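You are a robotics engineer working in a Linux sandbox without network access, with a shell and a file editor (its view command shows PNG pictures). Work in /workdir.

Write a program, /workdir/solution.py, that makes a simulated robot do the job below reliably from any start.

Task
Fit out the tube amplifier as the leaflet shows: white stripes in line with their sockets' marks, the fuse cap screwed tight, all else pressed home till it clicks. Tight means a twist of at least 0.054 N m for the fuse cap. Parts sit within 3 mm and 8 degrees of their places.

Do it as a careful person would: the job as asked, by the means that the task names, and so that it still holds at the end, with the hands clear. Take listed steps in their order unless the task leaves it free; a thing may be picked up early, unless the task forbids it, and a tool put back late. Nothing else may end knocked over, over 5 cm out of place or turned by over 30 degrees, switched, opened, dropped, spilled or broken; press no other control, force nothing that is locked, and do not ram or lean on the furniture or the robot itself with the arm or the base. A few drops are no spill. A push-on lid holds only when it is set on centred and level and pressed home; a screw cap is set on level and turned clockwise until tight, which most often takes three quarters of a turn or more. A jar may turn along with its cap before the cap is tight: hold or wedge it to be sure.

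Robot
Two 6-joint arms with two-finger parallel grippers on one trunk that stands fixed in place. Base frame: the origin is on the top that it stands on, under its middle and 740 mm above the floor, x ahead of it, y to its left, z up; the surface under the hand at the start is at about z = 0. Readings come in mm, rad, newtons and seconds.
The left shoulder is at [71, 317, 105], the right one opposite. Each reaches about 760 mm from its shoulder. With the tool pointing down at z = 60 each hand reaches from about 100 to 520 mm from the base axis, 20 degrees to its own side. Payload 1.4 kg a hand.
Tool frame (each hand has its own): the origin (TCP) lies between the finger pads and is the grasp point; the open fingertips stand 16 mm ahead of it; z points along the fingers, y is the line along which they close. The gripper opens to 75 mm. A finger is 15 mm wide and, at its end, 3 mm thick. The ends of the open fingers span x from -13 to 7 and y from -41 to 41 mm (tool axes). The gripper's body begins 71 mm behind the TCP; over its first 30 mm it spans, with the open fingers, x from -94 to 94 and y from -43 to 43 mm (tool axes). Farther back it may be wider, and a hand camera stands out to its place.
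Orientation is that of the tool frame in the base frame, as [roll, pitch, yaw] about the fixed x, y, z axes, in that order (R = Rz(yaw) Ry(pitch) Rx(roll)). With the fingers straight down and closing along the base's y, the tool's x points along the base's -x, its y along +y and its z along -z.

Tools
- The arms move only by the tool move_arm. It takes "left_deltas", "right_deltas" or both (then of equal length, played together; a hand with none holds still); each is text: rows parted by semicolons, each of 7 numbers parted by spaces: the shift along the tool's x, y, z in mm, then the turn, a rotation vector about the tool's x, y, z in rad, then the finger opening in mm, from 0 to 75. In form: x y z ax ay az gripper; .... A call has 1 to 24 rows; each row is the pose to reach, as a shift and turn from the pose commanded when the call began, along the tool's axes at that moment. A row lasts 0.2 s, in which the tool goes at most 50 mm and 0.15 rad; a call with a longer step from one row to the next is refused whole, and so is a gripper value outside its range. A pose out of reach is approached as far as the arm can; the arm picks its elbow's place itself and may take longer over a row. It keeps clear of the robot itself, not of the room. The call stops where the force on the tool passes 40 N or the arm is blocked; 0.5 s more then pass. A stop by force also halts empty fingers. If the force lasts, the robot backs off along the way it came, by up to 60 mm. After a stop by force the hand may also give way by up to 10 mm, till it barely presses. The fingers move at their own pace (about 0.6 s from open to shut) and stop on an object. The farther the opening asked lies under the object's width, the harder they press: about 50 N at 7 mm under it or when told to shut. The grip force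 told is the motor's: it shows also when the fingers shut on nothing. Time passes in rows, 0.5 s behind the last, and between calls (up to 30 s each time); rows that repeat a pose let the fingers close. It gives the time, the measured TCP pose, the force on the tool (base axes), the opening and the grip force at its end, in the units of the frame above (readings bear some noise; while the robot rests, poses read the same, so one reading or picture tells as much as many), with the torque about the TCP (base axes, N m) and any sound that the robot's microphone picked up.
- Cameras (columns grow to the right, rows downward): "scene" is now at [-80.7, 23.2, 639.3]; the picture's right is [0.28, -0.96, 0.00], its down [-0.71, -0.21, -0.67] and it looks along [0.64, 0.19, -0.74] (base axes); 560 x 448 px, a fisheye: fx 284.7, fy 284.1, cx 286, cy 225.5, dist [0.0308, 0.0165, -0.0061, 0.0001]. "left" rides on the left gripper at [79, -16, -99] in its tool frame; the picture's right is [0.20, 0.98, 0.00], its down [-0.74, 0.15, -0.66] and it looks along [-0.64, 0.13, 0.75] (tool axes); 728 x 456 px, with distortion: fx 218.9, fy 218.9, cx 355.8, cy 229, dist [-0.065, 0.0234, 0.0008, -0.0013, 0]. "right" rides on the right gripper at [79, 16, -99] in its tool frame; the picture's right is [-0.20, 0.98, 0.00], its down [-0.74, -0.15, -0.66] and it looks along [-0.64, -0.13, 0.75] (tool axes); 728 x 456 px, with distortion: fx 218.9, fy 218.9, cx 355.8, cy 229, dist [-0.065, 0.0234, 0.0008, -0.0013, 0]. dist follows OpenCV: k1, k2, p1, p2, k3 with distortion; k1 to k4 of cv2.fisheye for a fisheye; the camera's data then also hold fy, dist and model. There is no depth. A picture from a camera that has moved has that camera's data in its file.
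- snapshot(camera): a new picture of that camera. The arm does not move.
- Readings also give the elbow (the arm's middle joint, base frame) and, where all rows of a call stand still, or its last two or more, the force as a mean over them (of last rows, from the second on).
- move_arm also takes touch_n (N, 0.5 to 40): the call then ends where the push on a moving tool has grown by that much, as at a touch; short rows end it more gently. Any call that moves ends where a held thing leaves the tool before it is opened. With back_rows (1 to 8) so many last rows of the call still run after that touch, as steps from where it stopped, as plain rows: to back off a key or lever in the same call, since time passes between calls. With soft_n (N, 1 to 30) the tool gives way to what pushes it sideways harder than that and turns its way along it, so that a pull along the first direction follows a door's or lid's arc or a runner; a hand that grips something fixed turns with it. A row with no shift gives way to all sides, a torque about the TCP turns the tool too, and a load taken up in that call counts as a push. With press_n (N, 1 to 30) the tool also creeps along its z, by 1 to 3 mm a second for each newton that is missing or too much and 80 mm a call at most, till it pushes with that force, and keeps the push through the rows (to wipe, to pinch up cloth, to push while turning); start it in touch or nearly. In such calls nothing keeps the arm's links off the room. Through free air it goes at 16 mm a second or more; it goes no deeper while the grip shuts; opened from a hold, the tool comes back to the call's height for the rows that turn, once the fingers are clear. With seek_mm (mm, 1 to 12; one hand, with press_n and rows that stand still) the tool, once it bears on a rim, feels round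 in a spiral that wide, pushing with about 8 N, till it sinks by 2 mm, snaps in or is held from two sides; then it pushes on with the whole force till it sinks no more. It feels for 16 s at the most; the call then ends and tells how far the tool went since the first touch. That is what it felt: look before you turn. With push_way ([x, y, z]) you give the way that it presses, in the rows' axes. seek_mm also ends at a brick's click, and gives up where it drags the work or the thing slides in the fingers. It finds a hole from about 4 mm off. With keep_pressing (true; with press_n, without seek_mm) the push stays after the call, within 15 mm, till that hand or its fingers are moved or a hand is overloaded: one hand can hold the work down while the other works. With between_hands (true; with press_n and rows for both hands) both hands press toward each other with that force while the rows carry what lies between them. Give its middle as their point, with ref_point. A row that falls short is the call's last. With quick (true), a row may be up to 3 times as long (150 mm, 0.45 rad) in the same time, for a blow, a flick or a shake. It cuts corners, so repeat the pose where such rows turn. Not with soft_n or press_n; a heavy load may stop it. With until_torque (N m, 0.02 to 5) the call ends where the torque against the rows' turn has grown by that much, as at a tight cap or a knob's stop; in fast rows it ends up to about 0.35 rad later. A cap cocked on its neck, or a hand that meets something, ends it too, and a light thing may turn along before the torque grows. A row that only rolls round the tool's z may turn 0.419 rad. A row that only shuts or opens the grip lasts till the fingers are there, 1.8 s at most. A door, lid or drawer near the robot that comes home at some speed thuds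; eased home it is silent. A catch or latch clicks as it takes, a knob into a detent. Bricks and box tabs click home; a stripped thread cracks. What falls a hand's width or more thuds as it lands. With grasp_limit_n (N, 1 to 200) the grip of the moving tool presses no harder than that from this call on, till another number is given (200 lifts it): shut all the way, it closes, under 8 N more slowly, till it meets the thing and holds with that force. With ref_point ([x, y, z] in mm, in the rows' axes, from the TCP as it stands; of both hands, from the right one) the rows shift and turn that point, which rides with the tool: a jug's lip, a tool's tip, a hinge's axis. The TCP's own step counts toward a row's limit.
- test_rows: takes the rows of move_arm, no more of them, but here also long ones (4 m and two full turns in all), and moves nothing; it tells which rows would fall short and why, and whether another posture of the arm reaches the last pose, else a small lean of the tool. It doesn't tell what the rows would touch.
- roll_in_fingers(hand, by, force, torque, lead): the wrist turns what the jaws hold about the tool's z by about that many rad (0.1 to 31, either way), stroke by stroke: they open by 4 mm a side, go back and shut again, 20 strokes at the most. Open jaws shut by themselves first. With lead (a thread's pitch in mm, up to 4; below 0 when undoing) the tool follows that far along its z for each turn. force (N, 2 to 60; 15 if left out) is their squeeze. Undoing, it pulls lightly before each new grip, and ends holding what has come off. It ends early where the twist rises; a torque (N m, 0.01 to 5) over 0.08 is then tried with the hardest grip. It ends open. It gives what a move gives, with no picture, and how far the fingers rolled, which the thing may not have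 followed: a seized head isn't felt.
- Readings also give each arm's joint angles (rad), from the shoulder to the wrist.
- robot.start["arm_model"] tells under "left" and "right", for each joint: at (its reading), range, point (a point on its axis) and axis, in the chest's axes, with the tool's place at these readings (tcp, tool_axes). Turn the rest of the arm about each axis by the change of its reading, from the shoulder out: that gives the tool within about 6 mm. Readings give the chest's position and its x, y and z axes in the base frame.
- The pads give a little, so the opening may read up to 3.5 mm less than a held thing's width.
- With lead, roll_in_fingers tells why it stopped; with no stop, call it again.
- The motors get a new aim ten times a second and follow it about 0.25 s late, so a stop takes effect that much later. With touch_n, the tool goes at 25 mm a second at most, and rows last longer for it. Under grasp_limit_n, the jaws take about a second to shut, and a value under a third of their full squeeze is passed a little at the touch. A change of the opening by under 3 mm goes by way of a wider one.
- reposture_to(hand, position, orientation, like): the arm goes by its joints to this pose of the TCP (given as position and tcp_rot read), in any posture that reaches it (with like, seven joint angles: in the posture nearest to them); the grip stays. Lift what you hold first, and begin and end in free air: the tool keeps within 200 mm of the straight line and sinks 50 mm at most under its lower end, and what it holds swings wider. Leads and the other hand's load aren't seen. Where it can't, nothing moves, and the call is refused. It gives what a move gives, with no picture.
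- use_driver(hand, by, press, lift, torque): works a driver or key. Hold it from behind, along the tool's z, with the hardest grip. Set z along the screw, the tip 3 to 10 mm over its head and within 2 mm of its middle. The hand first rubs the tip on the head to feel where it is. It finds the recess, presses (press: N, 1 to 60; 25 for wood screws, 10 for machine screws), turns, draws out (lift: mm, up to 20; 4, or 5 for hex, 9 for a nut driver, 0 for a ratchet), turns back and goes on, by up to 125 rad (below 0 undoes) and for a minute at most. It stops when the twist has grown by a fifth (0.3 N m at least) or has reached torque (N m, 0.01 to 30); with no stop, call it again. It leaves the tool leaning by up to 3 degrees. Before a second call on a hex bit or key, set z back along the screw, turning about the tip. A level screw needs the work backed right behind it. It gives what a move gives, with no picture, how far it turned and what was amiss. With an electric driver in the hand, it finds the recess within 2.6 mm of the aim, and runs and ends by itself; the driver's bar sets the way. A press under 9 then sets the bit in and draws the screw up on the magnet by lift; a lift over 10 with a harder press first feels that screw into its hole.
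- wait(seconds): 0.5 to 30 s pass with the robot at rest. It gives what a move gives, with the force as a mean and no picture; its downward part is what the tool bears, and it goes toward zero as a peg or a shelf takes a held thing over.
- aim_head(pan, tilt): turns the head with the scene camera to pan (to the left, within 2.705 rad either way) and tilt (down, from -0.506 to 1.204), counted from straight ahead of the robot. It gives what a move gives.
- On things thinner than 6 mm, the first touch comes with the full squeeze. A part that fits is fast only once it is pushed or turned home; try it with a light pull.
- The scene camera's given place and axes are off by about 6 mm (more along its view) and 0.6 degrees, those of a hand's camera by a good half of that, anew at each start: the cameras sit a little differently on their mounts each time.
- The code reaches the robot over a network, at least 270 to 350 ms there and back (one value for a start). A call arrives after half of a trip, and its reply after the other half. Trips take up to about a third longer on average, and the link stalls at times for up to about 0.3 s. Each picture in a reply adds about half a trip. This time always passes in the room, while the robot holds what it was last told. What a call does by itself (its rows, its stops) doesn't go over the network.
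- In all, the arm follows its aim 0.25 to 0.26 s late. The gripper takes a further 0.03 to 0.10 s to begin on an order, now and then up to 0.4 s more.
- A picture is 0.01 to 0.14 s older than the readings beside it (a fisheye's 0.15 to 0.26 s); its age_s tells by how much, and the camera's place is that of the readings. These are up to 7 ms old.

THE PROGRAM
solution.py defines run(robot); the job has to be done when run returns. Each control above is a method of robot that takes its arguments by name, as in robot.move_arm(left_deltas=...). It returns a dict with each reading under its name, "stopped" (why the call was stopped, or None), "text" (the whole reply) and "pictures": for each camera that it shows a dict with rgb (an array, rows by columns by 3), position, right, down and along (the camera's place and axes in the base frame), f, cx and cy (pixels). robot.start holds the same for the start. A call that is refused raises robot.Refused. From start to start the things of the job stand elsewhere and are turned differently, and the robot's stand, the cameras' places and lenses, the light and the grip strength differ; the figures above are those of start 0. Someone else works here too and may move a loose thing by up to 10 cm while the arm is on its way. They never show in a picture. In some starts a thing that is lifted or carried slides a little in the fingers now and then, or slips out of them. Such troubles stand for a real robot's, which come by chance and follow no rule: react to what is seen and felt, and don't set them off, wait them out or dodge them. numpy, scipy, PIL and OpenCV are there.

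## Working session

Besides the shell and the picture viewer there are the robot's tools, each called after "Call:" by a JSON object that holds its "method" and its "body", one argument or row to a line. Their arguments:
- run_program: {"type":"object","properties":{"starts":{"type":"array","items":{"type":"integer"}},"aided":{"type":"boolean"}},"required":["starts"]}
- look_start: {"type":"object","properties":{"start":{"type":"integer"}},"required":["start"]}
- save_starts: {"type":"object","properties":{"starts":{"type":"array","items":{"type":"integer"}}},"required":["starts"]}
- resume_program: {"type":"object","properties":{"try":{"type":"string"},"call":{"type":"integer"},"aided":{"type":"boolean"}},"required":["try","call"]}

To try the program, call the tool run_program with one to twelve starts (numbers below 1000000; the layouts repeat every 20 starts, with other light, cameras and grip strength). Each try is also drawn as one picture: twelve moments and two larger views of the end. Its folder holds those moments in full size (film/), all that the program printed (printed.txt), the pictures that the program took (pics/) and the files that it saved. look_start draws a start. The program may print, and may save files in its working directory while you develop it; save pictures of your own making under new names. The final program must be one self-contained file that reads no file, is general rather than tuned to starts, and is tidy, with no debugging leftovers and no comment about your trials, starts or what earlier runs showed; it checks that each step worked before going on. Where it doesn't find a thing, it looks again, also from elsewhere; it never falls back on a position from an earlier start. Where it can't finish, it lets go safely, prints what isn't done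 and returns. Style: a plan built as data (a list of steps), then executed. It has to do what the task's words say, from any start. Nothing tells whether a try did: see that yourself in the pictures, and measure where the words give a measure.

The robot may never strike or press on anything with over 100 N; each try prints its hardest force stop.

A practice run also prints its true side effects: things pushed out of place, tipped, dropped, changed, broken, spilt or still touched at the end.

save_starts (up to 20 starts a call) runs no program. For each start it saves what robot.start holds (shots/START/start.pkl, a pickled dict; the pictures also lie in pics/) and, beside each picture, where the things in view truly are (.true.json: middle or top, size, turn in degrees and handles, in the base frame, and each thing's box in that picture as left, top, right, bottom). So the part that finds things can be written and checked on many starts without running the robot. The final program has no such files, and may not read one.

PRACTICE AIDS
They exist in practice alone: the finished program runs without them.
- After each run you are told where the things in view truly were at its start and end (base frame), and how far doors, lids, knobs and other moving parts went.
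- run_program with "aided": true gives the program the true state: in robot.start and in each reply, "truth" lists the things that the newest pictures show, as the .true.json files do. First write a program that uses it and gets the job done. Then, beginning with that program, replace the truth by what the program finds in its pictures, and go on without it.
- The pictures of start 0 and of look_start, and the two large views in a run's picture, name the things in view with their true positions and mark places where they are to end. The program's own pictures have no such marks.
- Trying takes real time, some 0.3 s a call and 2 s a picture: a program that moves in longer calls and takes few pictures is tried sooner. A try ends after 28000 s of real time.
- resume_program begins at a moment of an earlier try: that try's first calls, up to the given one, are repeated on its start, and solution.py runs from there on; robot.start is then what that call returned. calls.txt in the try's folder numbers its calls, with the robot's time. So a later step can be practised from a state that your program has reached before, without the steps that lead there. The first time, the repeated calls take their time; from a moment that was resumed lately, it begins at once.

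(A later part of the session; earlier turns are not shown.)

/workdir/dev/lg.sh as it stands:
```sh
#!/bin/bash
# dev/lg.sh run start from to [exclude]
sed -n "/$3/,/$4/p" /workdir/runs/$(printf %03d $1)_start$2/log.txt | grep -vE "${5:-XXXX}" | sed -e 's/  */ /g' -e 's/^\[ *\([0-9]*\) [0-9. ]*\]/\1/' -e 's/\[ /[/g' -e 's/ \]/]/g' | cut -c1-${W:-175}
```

```bash
cd /workdir && W=190 dev/lg.sh 19 30 "TAKE shield 3" "TAKE rect" "XXX" | head -32; W=170 dev/lg.sh 19 36 "INSERT shield 3" "TAKE rect" "sight|fit_part" | head -40
```

```text
361 TAKE shield 3
361 travel left [336. 552. 96.] heading 40 lean 15
364 sight left left tray fresh support 0.75 n 236 [0.49 -0.27 -0.11 0.57 0.07 -0.23]
364 fit_part shield 3 support 0.77 n 294 [-0.19 -0.44 -0.12 -0.44 0.34 0.]
365 approach miss [-0.34 -0.66 -0.39] sag [0.53 2.34 -6.87 2.97 0.52 0.67]
366 sight left left tray support 0.79 n 187 [-0.43 0.43 -0.33 0.03 -0.03 -0.03]
366 fit_part shield 3 support 0.78 n 293 [-0.22 -0.21 0.39 0.31 -0.43 0.]
367 shut: width 28.8 force 23.9
368 sight left left tray support 0.78 n 187 [0.23 -0.77 0.18 0.01 0.06 0.14]
369 INSERT shield 3
369 travel left [293. 278. 168.] heading -15 lean 15
371 sight left chassis fresh support 0.67 n 1173 [0.36 -0.77 -0.83 -0.37 -0.12 -0.01]
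371 fit_part shield 3 support 0.78 n 180 [1.92 1.27 0.89 0.41 -0.85 0.]
371 fit_part shield 3 support 0.79 n 180 [1.97 1.26 1.08 0.5 -1.03 -0.]
371 hold step [1.92 1.27 0.89 0.41 -0.85 0.] foot [1.73 1.99 75.] | truth tube shield minus mine [0.15 -0.06 -0.1] tilt 0/0.8 yaw -40/-39
372 approach miss [-0.09 0.77 0.72] sag [1.33 1.68 -2.12 0.02 -0.53 2.06]
373 sight left chassis support 0.67 n 1178 [0.03 -0.19 0.05 0.15 -0.07 0.08]
373 fit_part shield 3 support 0.71 n 180 [1.86 1.18 0.89 0.36 -0.79 0.]
373 fit_part shield 3 support 0.73 n 180 [2.08 1.34 1.01 0.52 -1.07 0.]
373 hold step [-0.06 -0.09 0. -0.05 0.05 0.] foot [-0.34 0.48 60.67] | truth tube shield minus mine [0.13 -0.14 -0.77] tilt 0/0.0 yaw -41/-40
374 approach miss [0.45 -0.39 -1.19] sag [1.35 -2.61 -1.39 0.37 0.44 0.84]
375 sight left chassis support 0.65 n 904 [-0.49 -0.04 0.11 -0.08 0.05 0.02]
375 fit_part shield 3 support 0.57 n 180 [1.16 0.41 0.84 -0.23 -0.17 -0.]
375 fit_part shield 3 support 0.61 n 179 [0.9 0.04 1.76 0.17 -0.7 -0.]
375 hold step [-0.71 -0.77 -0.04 -0.58 0.62 -0.] foot [-0.28 -0.51 16.37] | truth tube shield minus mine [0.66 0.08 -0.46] tilt 1/1.2 yaw -41/-40
376 rows 5 foot [-0.78 -0.53 11.06 -0.09 0.31 -40.15] F [1.8, -1.4, 0.3] Tz -0.01 w 28.8
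377 rows 5 foot [-1.18 -0.25 7.16 -0.09 0.31 -40.26] F [0.1, -0.5, 1.2] Tz 0.02 w 28.8
378 rows 5 foot [-1.65 0.33 2.46 -0.09 0.3 -40.26] F [0.0, -0.3, 0.1] Tz 0.01 w 28.8
379 <move_arm> None | heard: snap
379 rows 5 foot [-1.44 0.23 0.56 -0.01 0.08 -40.2] F [0.5, -1.2, 4.6] Tz -0.04 w 28.8
379 SINK shield 3 True
379 LEAVE shield 3
369 INSERT shield 3
369 travel left [376. 269. 169.] heading -17 lean 15
371 hold step [0.06 -0.08 0.48 -0.82 0.7 0.] foot [-0.31 0.4 72.48] | truth tube shield minus mine [-2.49 -0.72 -0.57] tilt 0/1.4 yaw -39/-40
373 approach miss [0.75 -0.66 -0.3] sag [-1.5 -4.59 6.91 -8.57 -0.49 -3.06]
374 hold step [0.26 0.23 0.01 0.89 -0.91 0.] foot [1.11 -1.55 59.57] | truth tube shield minus mine [-1.95 -0.72 0.33] tilt 1/1.2 yaw -40/-40
375 approach miss [-0.38 0.27 -0.24] sag [-0.55 -1.2 2.38 -5. 1.18 -0.37]
376 hold step [-0.22 -0.2 0.01 -0.86 1.01 -0.] foot [-0.37 0.17 59.84] | truth tube shield minus mine [-2.25 -0.56 0.07] tilt 0/1.1 yaw -40/-40
378 approach miss [-0.29 -0.57 1.35] sag [-3.21 1.22 -4.31 -0.16 -0.95 -3.07]
379 hold step [-0.43 -0.41 -0.07 -0.04 -0.05 0.01] foot [-1.3 0.96 18.94] | truth tube shield minus mine [-1.84 -0.71 -0.04] tilt 2/0.3 yaw -39/-39
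380 approach miss [0.46 0.02 0.88] sag [-2.63 1.27 -2.38 -1.07 0.14 -2.21]
381 hold step [-0.46 -0.53 0.04 -0.56 0.54 -0.] foot [-0.02 -0.07 18.18] | truth tube shield minus mine [-1.45 -0.08 -0.27] tilt 1/0.7 yaw -40/-40
382 rows 5 foot [1.8 0.34 13.82 0.16 -0.02 -39.78] F [1.1, -0.2, 5.5] Tz -0.03 w 28.8
383 rows 5 foot [2.41 0.91 13.65 0.22 -0.19 -39.78] F [2.1, -1.1, 4.3] Tz 0.0 w 28.8
384 rows 14 foot [3.84 1.64 13.14 0.92 -0.51 -39.78] F [0.8, 0.1, 5.8] Tz 0.0 w 28.8
384 SINK shield 3 False
387 hold step [-1.5 -1.52 0.29 -1.66 1.74 0.01] foot [1.58 0.13 20.33] | truth tube shield minus mine [-2.34 -0.65 -0.41] tilt 3/1.8 yaw -38/-40
388 approach miss [-0.38 0.4 -1.13] sag [-2.88 0.9 -4.47 0.13 -1.84 -2.9]
389 hold step [0.16 0.22 -0.09 0.11 -0.04 -0.01] foot [-0.79 1.14 16.6] | truth tube shield minus mine [-1.61 -0.5 0.3] tilt 1/0.2 yaw -38/-40
391 approach miss [0.51 0.01 -0.37] sag [-3.57 -2.85 -2.37 1.65 -2.86 -3.95]
392 hold step [0.04 0.03 0.05 0.03 -0.1 0.] foot [0.87 -0.06 17.36] | truth tube shield minus mine [-1.84 -0.12 -0.46] tilt 1/0.3 yaw -38/-40
393 rows 5 foot [-0.24 -0.03 11.6 -0.01 0.05 -39.77] F [0.1, 0.4, 0.4] Tz 0.03 w 28.7
394 rows 5 foot [-0.08 -0.21 9.48 -0.09 0.15 -39.9] F [-0.3, 0.5, 1.1] Tz 0.01 w 28.7
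395 rows 5 foot [-0.21 -0.03 6.57 -0.09 0.15 -39.9] F [-0.6, -0.7, 1.0] Tz 0.0 w 28.7
396 rows 5 foot [-0.26 -0.19 3.79 -0.05 0.04 -39.9] F [0.3, -0.1, 0.2] Tz -0.01 w 28.7
397 rows 5 foot [0.24 0.06 2.4 0.14 -0.02 -39.84] F [-0.3, 0.3, 0.7] Tz -0.01 w 28.7
398 rows 5 foot [0.33 -0.24 1.8 0.14 -0.02 -39.85] F [0.2, 1.3, 0.0] Tz -0.01 w 28.7
399 <move_arm> None | heard: snap
399 rows 14 foot [-0.23 -0.02 0.28 0.16 0.11 -39.94] F [-0.5, 0.7, 3.5] Tz -0.03 w 28.7
399 SINK shield 3 True
399 LEAVE shield 3
403 TAKE rectifier
```

```bash
cd /workdir && ls && wc -l src/*.py && cat src/a_geometry.py src/b_vision.py
```

```text
__pycache__
dev
old
pics
runs
shots
solution.py
src
start0
v
  197 src/a_geometry.py
  237 src/b_vision.py
  226 src/c_kit.py
  245 src/d_arm.py
  273 src/e_cell.py
  319 src/f_work.py
   24 src/g_run.py
 1521 total
import cv2
import numpy as np
from scipy.spatial.transform import Rotation

cv2.setNumThreads(1)
UP = np.array([0., 0., 1.])


# ---------------------------------------------------------------- poses (4 x 4, mm)

def turn(vector):
    return cv2.Rodrigues(np.asarray(vector, float))[0]


def turn_vector(matrix):
    return Rotation.from_matrix(matrix[:3, :3]).as_rotvec()


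def pose(place=(0, 0, 0), axes=None):
    result = np.eye(4)
    result[:3, 3] = place
    if axes is not None:
        result[:3, :3] = axes
    return result


def flat_pose(x, y, z=0., yaw=0.):
    return pose((x, y, z), turn((0, 0, yaw)))


def inverse(T):
    return pose(-T[:3, :3].T @ T[:3, 3], T[:3, :3].T)


def apply(T, points):
    return np.asarray(points, float) @ T[:3, :3].T + T[:3, 3]


def nudge(step):
    """The pose for a small step: a shift (mm) and a turn (rad)."""
    return pose(step[:3], turn(step[3:]))


def step_of(T):
    return np.r_[T[:3, 3], turn_vector(T)]


def yaw_of(T):
    return np.arctan2(T[1, 0] - T[0, 1], T[0, 0] + T[1, 1])


def tilt_of(T):
    return np.arccos(np.clip(T[2, 2], -1, 1))


def wrap(angle):
    return (angle + np.pi) % (2 * np.pi) - np.pi


def unit(v):
    return v / (np.linalg.norm(v, axis=-1, keepdims=True) + 1e-12)


def spread(mm, degrees):
    """Standard deviations of a step, from numbers or triples."""
    return np.r_[np.broadcast_to(mm, 3), np.radians(np.broadcast_to(degrees, 3))]


# ---------------------------------------------------------------- solids

class Round:
    """A body of revolution about an upright axis.

    profile: (radius, height) from bottom to top; rings: circles that show as edges;
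    ridges: circles that show as thin bright lines; clear: it hides nothing (glass).
    """

    def __init__(self, profile, rings=(), ridges=(), at=(0, 0), clear=False, sides=True):
        self.profile = np.array(profile, float)
        self.circles = [(r, z, 0) for r, z in rings] + [(r, z, 1) for r, z in ridges]
        self.at = np.array([at[0], at[1], 0.])
        self.clear, self.sides = clear, sides

    def edges(self, eye, gap):
        """Points, tangents and kinds of the edges seen from eye."""
        eye, out, last = eye - self.at, [np.zeros((0, 7))], None

        def arc(r, z, first, span, count, kind=0):
            a = first + span * (np.arange(count) + .5) / max(count, 1)
            c, s = np.cos(a), np.sin(a)
            out.append(np.c_[r * c, r * s, z + 0 * a, -s, c, 0 * a, kind + 0 * a])

        for r, z, kind in self.circles:
            arc(r, z, 0, 2 * np.pi, max(10, int(6.3 * round(r) / gap)), kind)
        far, towards = np.hypot(eye[0], eye[1]) + 1e-9, np.arctan2(eye[1], eye[0])
        for (r0, z0), (r1, z1) in zip(self.profile, self.profile[1:] if self.sides else []):
            slope = (r1 - r0) / max(z1 - z0, .01)
            limb = np.arccos(np.clip((r0 + slope * (eye[2] - z0)) / far, -1, 1))
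            count = int(round(np.hypot(r1 - r0, z1 - z0)) / gap) if 0 < limb < np.pi else 0
            t = (np.arange(count) + .5) / max(count, 1)
            for side in (-1, 1):
                r, c, s = r0 + t * (r1 - r0), np.cos(towards + side * limb), np.sin(towards + side * limb)
                way = np.tile(unit(np.array([slope * c, slope * s, 1])), (count, 1))
                out.append(np.c_[r * c, r * s, z0 + t * (z1 - z0), way, 0 * t])
                if last is not None and limb > last:
                    arc(r0, z0, towards + side * last, side * (limb - last), int(r0 * (limb - last) / gap))
            last = limb
        out = np.vstack(out)
        out[:, :3] += self.at
        return out

    def hides(self, eye, points, margin):
        """Which points lie behind this solid, made larger by margin."""
        eye, d = eye - self.at, eye - points
        p = points - self.at
        hidden = np.zeros(len(p), bool)
        dz = np.where(np.abs(d[:, 2]) < 1e-6, 1e-6, d[:, 2])
        for (r0, z0), (r1, z1) in zip(self.profile, self.profile[1:]):
            if z1 - z0 < .5:
                continue
            k = (r1 - r0) / (z1 - z0)
            ta, tb = (z0 - margin - p[:, 2]) / dz, (z1 + margin - p[:, 2]) / dz
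            lo, hi = np.maximum(np.minimum(ta, tb), 0), np.minimum(np.maximum(ta, tb), 1)
            r = r0 + margin + k * (p[:, 2] - z0)
            a = d[:, 0] ** 2 + d[:, 1] ** 2 - (k * dz) ** 2
            b = p[:, 0] * d[:, 0] + p[:, 1] * d[:, 1] - r * k * dz
            c = p[:, 0] ** 2 + p[:, 1] ** 2 - r ** 2
            for t in (lo, hi, np.clip(-b / np.where(a > 1e-9, a, 1e-9), lo, hi)):
                hidden |= (lo < hi) & (a * t * t + 2 * b * t + c < 0)
        return hidden

    def distance(self, points):
        """How far points lie outside the cylinder that holds this solid."""
        p = points - self.at
        side = np.hypot(p[..., 0], p[..., 1]) - self.profile[:, 0].max()
        ends = np.maximum(self.profile[0, 1] - p[..., 2], p[..., 2] - self.profile[-1, 1])
        return np.hypot(np.maximum(side, 0), np.maximum(ends, 0)) + np.minimum(np.maximum(side, ends), 0)


class Block:
    """An upright box; shows names the edges to use: t(op), b(ottom), u(pright)."""

    clear = False

    def __init__(self, xs, ys, zs, shows='tu'):
        self.lo, self.hi = np.array([xs, ys, zs], float).T
        self.shows = shows

    def edges(self, eye, gap):
        out, ends = [np.zeros((0, 7))], (self.lo, self.hi)
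        for axis in range(3):
            i, j = [k for k in range(3) if k != axis]
            count = int(round(self.hi[axis] - self.lo[axis]) / (1.5 * gap))
            for a in (0, 1):
                for b in (0, 1):
                    if count and ('u' if axis == 2 else 'bt'[b]) in self.shows:
                        rows = np.zeros((count, 7))
                        t = (np.arange(count) + .5) / count
                        rows[:, axis] = self.lo[axis] + t * (self.hi[axis] - self.lo[axis])
                        rows[:, i], rows[:, j], rows[:, 3 + axis] = ends[a][i], ends[b][j], 1
                        out.append(rows)
        return np.vstack(out)

    def hides(self, eye, points, margin):
        d = eye - points
        d = np.where(np.abs(d) < 1e-6, 1e-6, d)
        ta, tb = (self.lo - margin - points) / d, (self.hi + margin - points) / d
        return np.maximum(np.minimum(ta, tb).max(1), 0) < np.minimum(np.maximum(ta, tb).min(1), 1)

    def distance(self, points):
        d = np.maximum(self.lo - points, points - self.hi)
        return np.linalg.norm(np.maximum(d, 0), axis=-1) + np.minimum(d.max(-1), 0)


def seen_edges(shown, blockers, eye, gap=2., around=()):
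    """The edges of the shown (pose, solids) pairs, as rows of point, tangent and kind.

    Left out is what they themselves or the things around hide, and what lies behind or close beside a blocker.
    """
    rows = []
    for T, solids in shown:
        local_eye = apply(inverse(T), eye)
        e = np.vstack([s.edges(local_eye, gap) for s in solids])
        rows.append(np.c_[apply(T, e[:, :3]), e[:, 3:6] @ T[:3, :3].T, e[:, 6]])
    rows = np.vstack(rows)
    for pairs, margin in ((shown, -.25), (around, -.25), (blockers, 1.5)):
        for T, solids in pairs:
            back = inverse(T)
            local_eye, points = apply(back, eye), apply(back, rows[:, :3])
            hidden = np.zeros(len(rows), bool)
            for s in solids:
                if margin > 0 or not s.clear:
                    hidden |= s.hides(local_eye, points, margin)
            rows = rows[~hidden]
    return rows


# ---------------------------------------------------------------- pictures

class Picture:
    """A picture with its lens; all points are in the camera's frame."""

    WAYS = 8

    def __init__(self, data):
        self.rgb = data['rgb']
        self.height, self.width = self.rgb.shape[:2]
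        self.focal = np.array([data['f'], data.get('fy', data['f'])])
        self.centre = np.array([data['cx'], data['cy']])
        self.dist = np.array(data['dist'], float)
        self.fisheye = data['model'] == 'fisheye'
        u, _, vt = np.linalg.svd(np.array([data['right'], data['down'], data['along']]).T)
        self.told = pose(data['position'], u @ vt)
        self.smooth = cv2.GaussianBlur(self.rgb.astype(np.float32), (0, 0), .7)
        self.covered = np.zeros((self.height, self.width), np.uint8)
        self.edge_distances = None

    def project(self, points):
        xy = points[..., :2] / np.maximum(points[..., 2:], 1.)
        k, r2 = self.dist, np.minimum((xy ** 2).sum(-1, keepdims=True), 400 if self.fisheye else 6)
        if self.fisheye:
            r = np.sqrt(r2) + 1e-9
            t = np.arctan(r)
            bent = xy * t * (1 + k[0] * t ** 2 + k[1] * t ** 4 + k[2] * t ** 6 + k[3] * t ** 8) / r
        else:
            skew = k[[3, 2]]
            bent = xy * (1 + k[0] * r2 + k[1] * r2 ** 2 + k[4] * r2 ** 3 + 2 * xy @ skew[:, None]) + r2 * skew
        return bent * self.focal + self.centre

    def rays(self, pixels):
        matrix = np.array([[self.focal[0], 0, self.centre[0]], [0, self.focal[1], self.centre[1]], [0, 0, 1]])
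        pixels = np.asarray(pixels, float).reshape(-1, 1, 2)
        if self.fisheye:
            xy = cv2.fisheye.undistortPoints(pixels, matrix, self.dist)
        else:
            xy = cv2.undistortPointsIter(pixels, matrix, self.dist, None, None, (3, 40, 1e-9))
        return unit(np.c_[xy.reshape(-1, 2), np.ones(len(xy))])

    def cover(self, points, margin):
        """Marks the hull of these points as hidden."""
        t = np.linspace(0, 1, 5)[:, None, None, None]
        between = (points[:, None] * t + points[None] * (1 - t)).reshape(-1, 3)
        hull = cv2.convexHull(self.project(between).round().astype(np.int32))
        cv2.fillConvexPoly(self.covered, hull, 1)
        cv2.polylines(self.covered, [hull], True, 1, 2 * margin + 1)

    def open_at(self, pixels, border=5):
        u, v = np.rint(pixels).astype(int).T
        inside = (u >= border) & (u < self.width - border) & (v >= border) & (v < self.height - border)
        return inside & (self.covered[v.clip(0, self.height - 1), u.clip(0, self.width - 1)] == 0)

    def colours(self, pixels):
        pixels = np.asarray(pixels, np.float32)
        grid = pixels.reshape(-1, pixels.shape[-2], 2)
        found = cv2.remap(self.smooth, grid[..., 0], grid[..., 1], cv2.INTER_CUBIC, borderMode=cv2.BORDER_REPLICATE)
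        return found.reshape(pixels.shape[:-1] + (3,))

    def nearness(self, sigma):
        """For each edge direction, a map that is high near such an edge and about nought in clutter."""
        if self.edge_distances is None:
            gx, gy = (cv2.Sobel(self.smooth, cv2.CV_32F, a, 1 - a) for a in (1, 0))
            best = np.argmax(gx ** 2 + gy ** 2, axis=2)[..., None]
            gx, gy = (np.take_along_axis(g, best, 2)[..., 0] for g in (gx, gy))
            edge = cv2.Canny(gx.astype(np.int16), gy.astype(np.int16), 18, 36, L2gradient=True) > 0
            way = np.arctan2(gy, gx) * self.WAYS / np.pi
            self.edge_distances = []
            for k in range(self.WAYS):
                alike = np.abs((way - k + self.WAYS / 2) % self.WAYS - self.WAYS / 2) < .9
                self.edge_distances.append(cv2.distanceTransform(np.uint8(~(edge & alike)), cv2.DIST_L2, 3))
        maps = []
        for distance in self.edge_distances:
            near = np.exp(-.5 * (distance / sigma) ** 2)
            near -= .7 * cv2.blur(near, (int(8 * sigma) + 13,) * 2)
            near[self.covered > 0] = .1
            near[[0, -1]], near[:, [0, -1]] = .1, .1
            maps.append(near)
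        return np.array(maps)

    def peaks(self, pixels, normals, kinds, reach):
        """Offsets and strengths of the three best edges (or bright lines) across each point."""
        s = np.arange(-reach - 1.5, reach + 1.6, .5)
        along = normals[:, ::-1] * (1, -1)
        line = pixels[:, None] + s[None, :, None] * normals[:, None]
        colour = sum(self.colours(line + t * along[:, None]) for t in (-1, 0, 1)) / 3
        slope = np.linalg.norm(colour[:, 3:-1] - colour[:, 1:-3], axis=2)
        ridge = np.maximum((2 * colour[:, 2:-2] - colour[:, 4:] - colour[:, :-4]).sum(2), 0)
        value = np.where(kinds[:, None] > 0, ridge, slope)
        left, mid, right = value[:, :-2], value[:, 1:-1], value[:, 2:]
        offsets = s[3:-3] + .25 * (left - right) / np.minimum(left - 2 * mid + right, -1e-6)
        strength = np.where((mid >= left) & (mid > right), mid, 0)
        order = np.argsort(-strength, axis=1)[:, :3]
        strength = np.take_along_axis(strength, order, 1)
        return np.where(strength > 0, np.take_along_axis(offsets, order, 1), 99.), strength


class Outline:
    """Edges of a model in a picture; the model's pose in the camera is view."""

    def __init__(self, picture, view, rows, masked=True):
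        self.picture, self.view = picture, view
        points = apply(view, rows[:, :3])
        keep = points[:, 2] > 25
        if masked:
            keep &= picture.open_at(picture.project(points))
        self.rows = rows[keep]
        self.place(view)

    def place(self, view):
        """Works out pixels, normals, and how the pixels move with a step of the model."""
        self.view, project, p = view, self.picture.project, self.rows[:, :3]
        self.pixels = project(apply(view, p))
        slopes = np.stack([project(apply(view, p + .1 * e)) - self.pixels for e in np.eye(3)], 2) / .1
        self.normals = unit(np.einsum('nij,nj->ni', slopes, self.rows[:, 3:6]))[:, ::-1] * (1, -1)
        self.moves = np.concatenate([slopes, np.cross(p[:, None], slopes)], 2)

    def scores(self, steps, maps, most=400):
        """How well the edges lie on the picture's after each of these steps."""
        pick = np.unique(np.linspace(0, len(self.rows) - 1, min(most, len(self.rows))).astype(int))
        ways = np.rint(np.arctan2(self.normals[pick, 1], self.normals[pick, 0]) * len(maps) / np.pi)
        at = self.pixels[pick].ravel() + steps @ self.moves[pick].reshape(-1, 6).T
        u = np.rint(at[:, 0::2]).astype(int).clip(0, maps.shape[2] - 1)
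        v = np.rint(at[:, 1::2]).astype(int).clip(0, maps.shape[1] - 1)
        return maps[ways.astype(int) % len(maps), v, u].mean(1)

    def match(self, reach):
        """Finds the picture's edges near the model's; returns them as offsets along the normals."""
        offsets, strength = self.picture.peaks(self.pixels, self.normals, self.rows[:, 6], reach)
        trust = strength ** 2 / (strength ** 2 + 7. ** 2) * (strength / (strength[:, :1] + 1e-6))
        return offsets, trust


def weigh(offsets, trust, sigma):
    """Chooses each point's likeliest edge: its offset and its weight."""
    weight = trust * np.exp(-.5 * (offsets / sigma) ** 2)
    best = np.argmax(weight, axis=1)[:, None]
    return np.take_along_axis(offsets, best, 1)[:, 0], np.take_along_axis(weight, best, 1)[:, 0]


def search(picture, view, edges_at, root, sigmas=(6., 3.5, 2.), count=2500):
    """Looks for the best pose among view @ nudge(root @ z), z standard normal."""
    rng = np.random.default_rng(0)
    outline = Outline(picture, view, edges_at(view))
    if len(outline.rows) < 12:
        return view
    z = rng.standard_normal((2 * count, root.shape[1]))
    z[0] = 0
    moves = (outline.moves @ root).reshape(-1, root.shape[1])
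    shape = np.linalg.inv(np.linalg.cholesky(2 * moves.T @ moves / len(moves) + 4 * np.eye(root.shape[1])))
    for sigma in sigmas:
        maps = picture.nearness(sigma)
        for jitter in (1.2, .6, .3):
            value = outline.scores(z @ root.T, maps) - .002 * (z ** 2).sum(1)
            best = z[np.argsort(-value)[:count // 40]]
            z = np.repeat(best, 20, axis=0)
            z = np.vstack([best, z + jitter * sigma * rng.standard_normal(z.shape) @ shape])
    return view @ nudge(root @ best[0])


def flat_poses(places, z=0.):
    """A stack of level poses from rows of x, y and yaw."""
    T = np.tile(np.eye(4), (len(places), 1, 1))
    T[:, :3, :3] = Rotation.from_rotvec(places[:, 2:] * UP).as_matrix()
    T[:, :2, 3], T[:, 2, 3] = places[:, :2], z
    return T


def sweep(picture, views, rows, maps, most=160):
    """How well a model's edges lie on the picture's, for each of many poses of the model in the camera."""
    rows = rows[np.unique(np.linspace(0, len(rows) - 1, min(most, len(rows))).astype(int))].astype(np.float32)
    scores = []
    for chunk in np.array_split(views.astype(np.float32), len(views) // 1000 + 1):
        axes = chunk[:, :3, :3].transpose(0, 2, 1)
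        points = rows[:, :3] @ axes + chunk[:, None, :3, 3]
        pixels = picture.project(points)
        along = picture.project(points + rows[:, 3:6] @ axes) - pixels
        ways = np.rint(np.arctan2(along[..., 0], -along[..., 1]) * len(maps) / np.pi).astype(int) % len(maps)
        u, v = np.rint(pixels.clip(0, (picture.width - 1, picture.height - 1))).astype(int).transpose(2, 0, 1)
        scores.append(maps[ways, v, u].mean(1))
    return np.concatenate(scores)


def best_places(places, scores, count, apart):
    """The count best places (rows of x, y, ...) that lie at least apart from each other."""
    chosen, scores = [], scores.copy()
    while len(chosen) < count and scores.max() > -1:
        chosen.append(places[np.argmax(scores)])
        scores[np.linalg.norm(places[:, :2] - chosen[-1][:2], axis=1) < apart] = -1
    return chosen


def grid(*ranges):
    """All combinations of values from (first, last, step) ranges."""
    axes = np.meshgrid(*[np.arange(a, b + step / 2, step) for a, b, step in ranges], indexing='ij')
    return np.stack(axes, -1).reshape(-1, len(ranges))


class Fit:
    """A model's pose in the camera, refined from start, with prior view @ nudge(root @ z) for z standard normal."""

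    NOISE = 1.

    def __init__(self, picture, view, edges_at, root, start=None, sigmas=(2.5, 1.5, 1., .7), masked=True):
        self.view = view if start is None else start
        self.support, self.count, self.root = 0., 0, root
        z = np.linalg.lstsq(root, step_of(inverse(view) @ self.view), rcond=None)[0]
        outline = None
        for stage, sigma in enumerate(sigmas):
            if outline is None or stage == len(sigmas) - 2:
                outline = Outline(picture, self.view, edges_at(self.view), masked)
            if len(outline.rows) < 6:
                return
            outline.place(self.view)
            offsets, trust = outline.match(2 * sigma + 1.5)
            slopes = np.einsum('ni,nij->nj', outline.normals, outline.moves) @ root / self.NOISE
            change = np.zeros(len(z))
            for _ in range(5):
                moved = slopes @ change * self.NOISE
                offset, weight = weigh(offsets - moved[:, None], trust, sigma)
                normal = slopes.T @ (slopes * weight[:, None]) + np.eye(len(z))
                change = np.linalg.solve(normal, slopes.T @ (weight * (offset + moved)) / self.NOISE - z)
            z = z + change
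            self.view = self.view @ nudge(root @ change)
        self.root = root @ np.linalg.cholesky(np.linalg.inv(normal))
        self.outline, self.weight, self.offset = outline, weight, offset
        self.support, self.count, self.surprise = weight.mean(), len(weight), np.linalg.norm(z)


def carried(T, root):
    """Re-expresses steps taken in frame T as steps of the frame that T is given in."""
    R, p = T[:3, :3], T[:3, 3]
    turns = R @ root[3:]
    return np.vstack([R @ root[:3] + np.cross(p, turns.T).T, turns])
```

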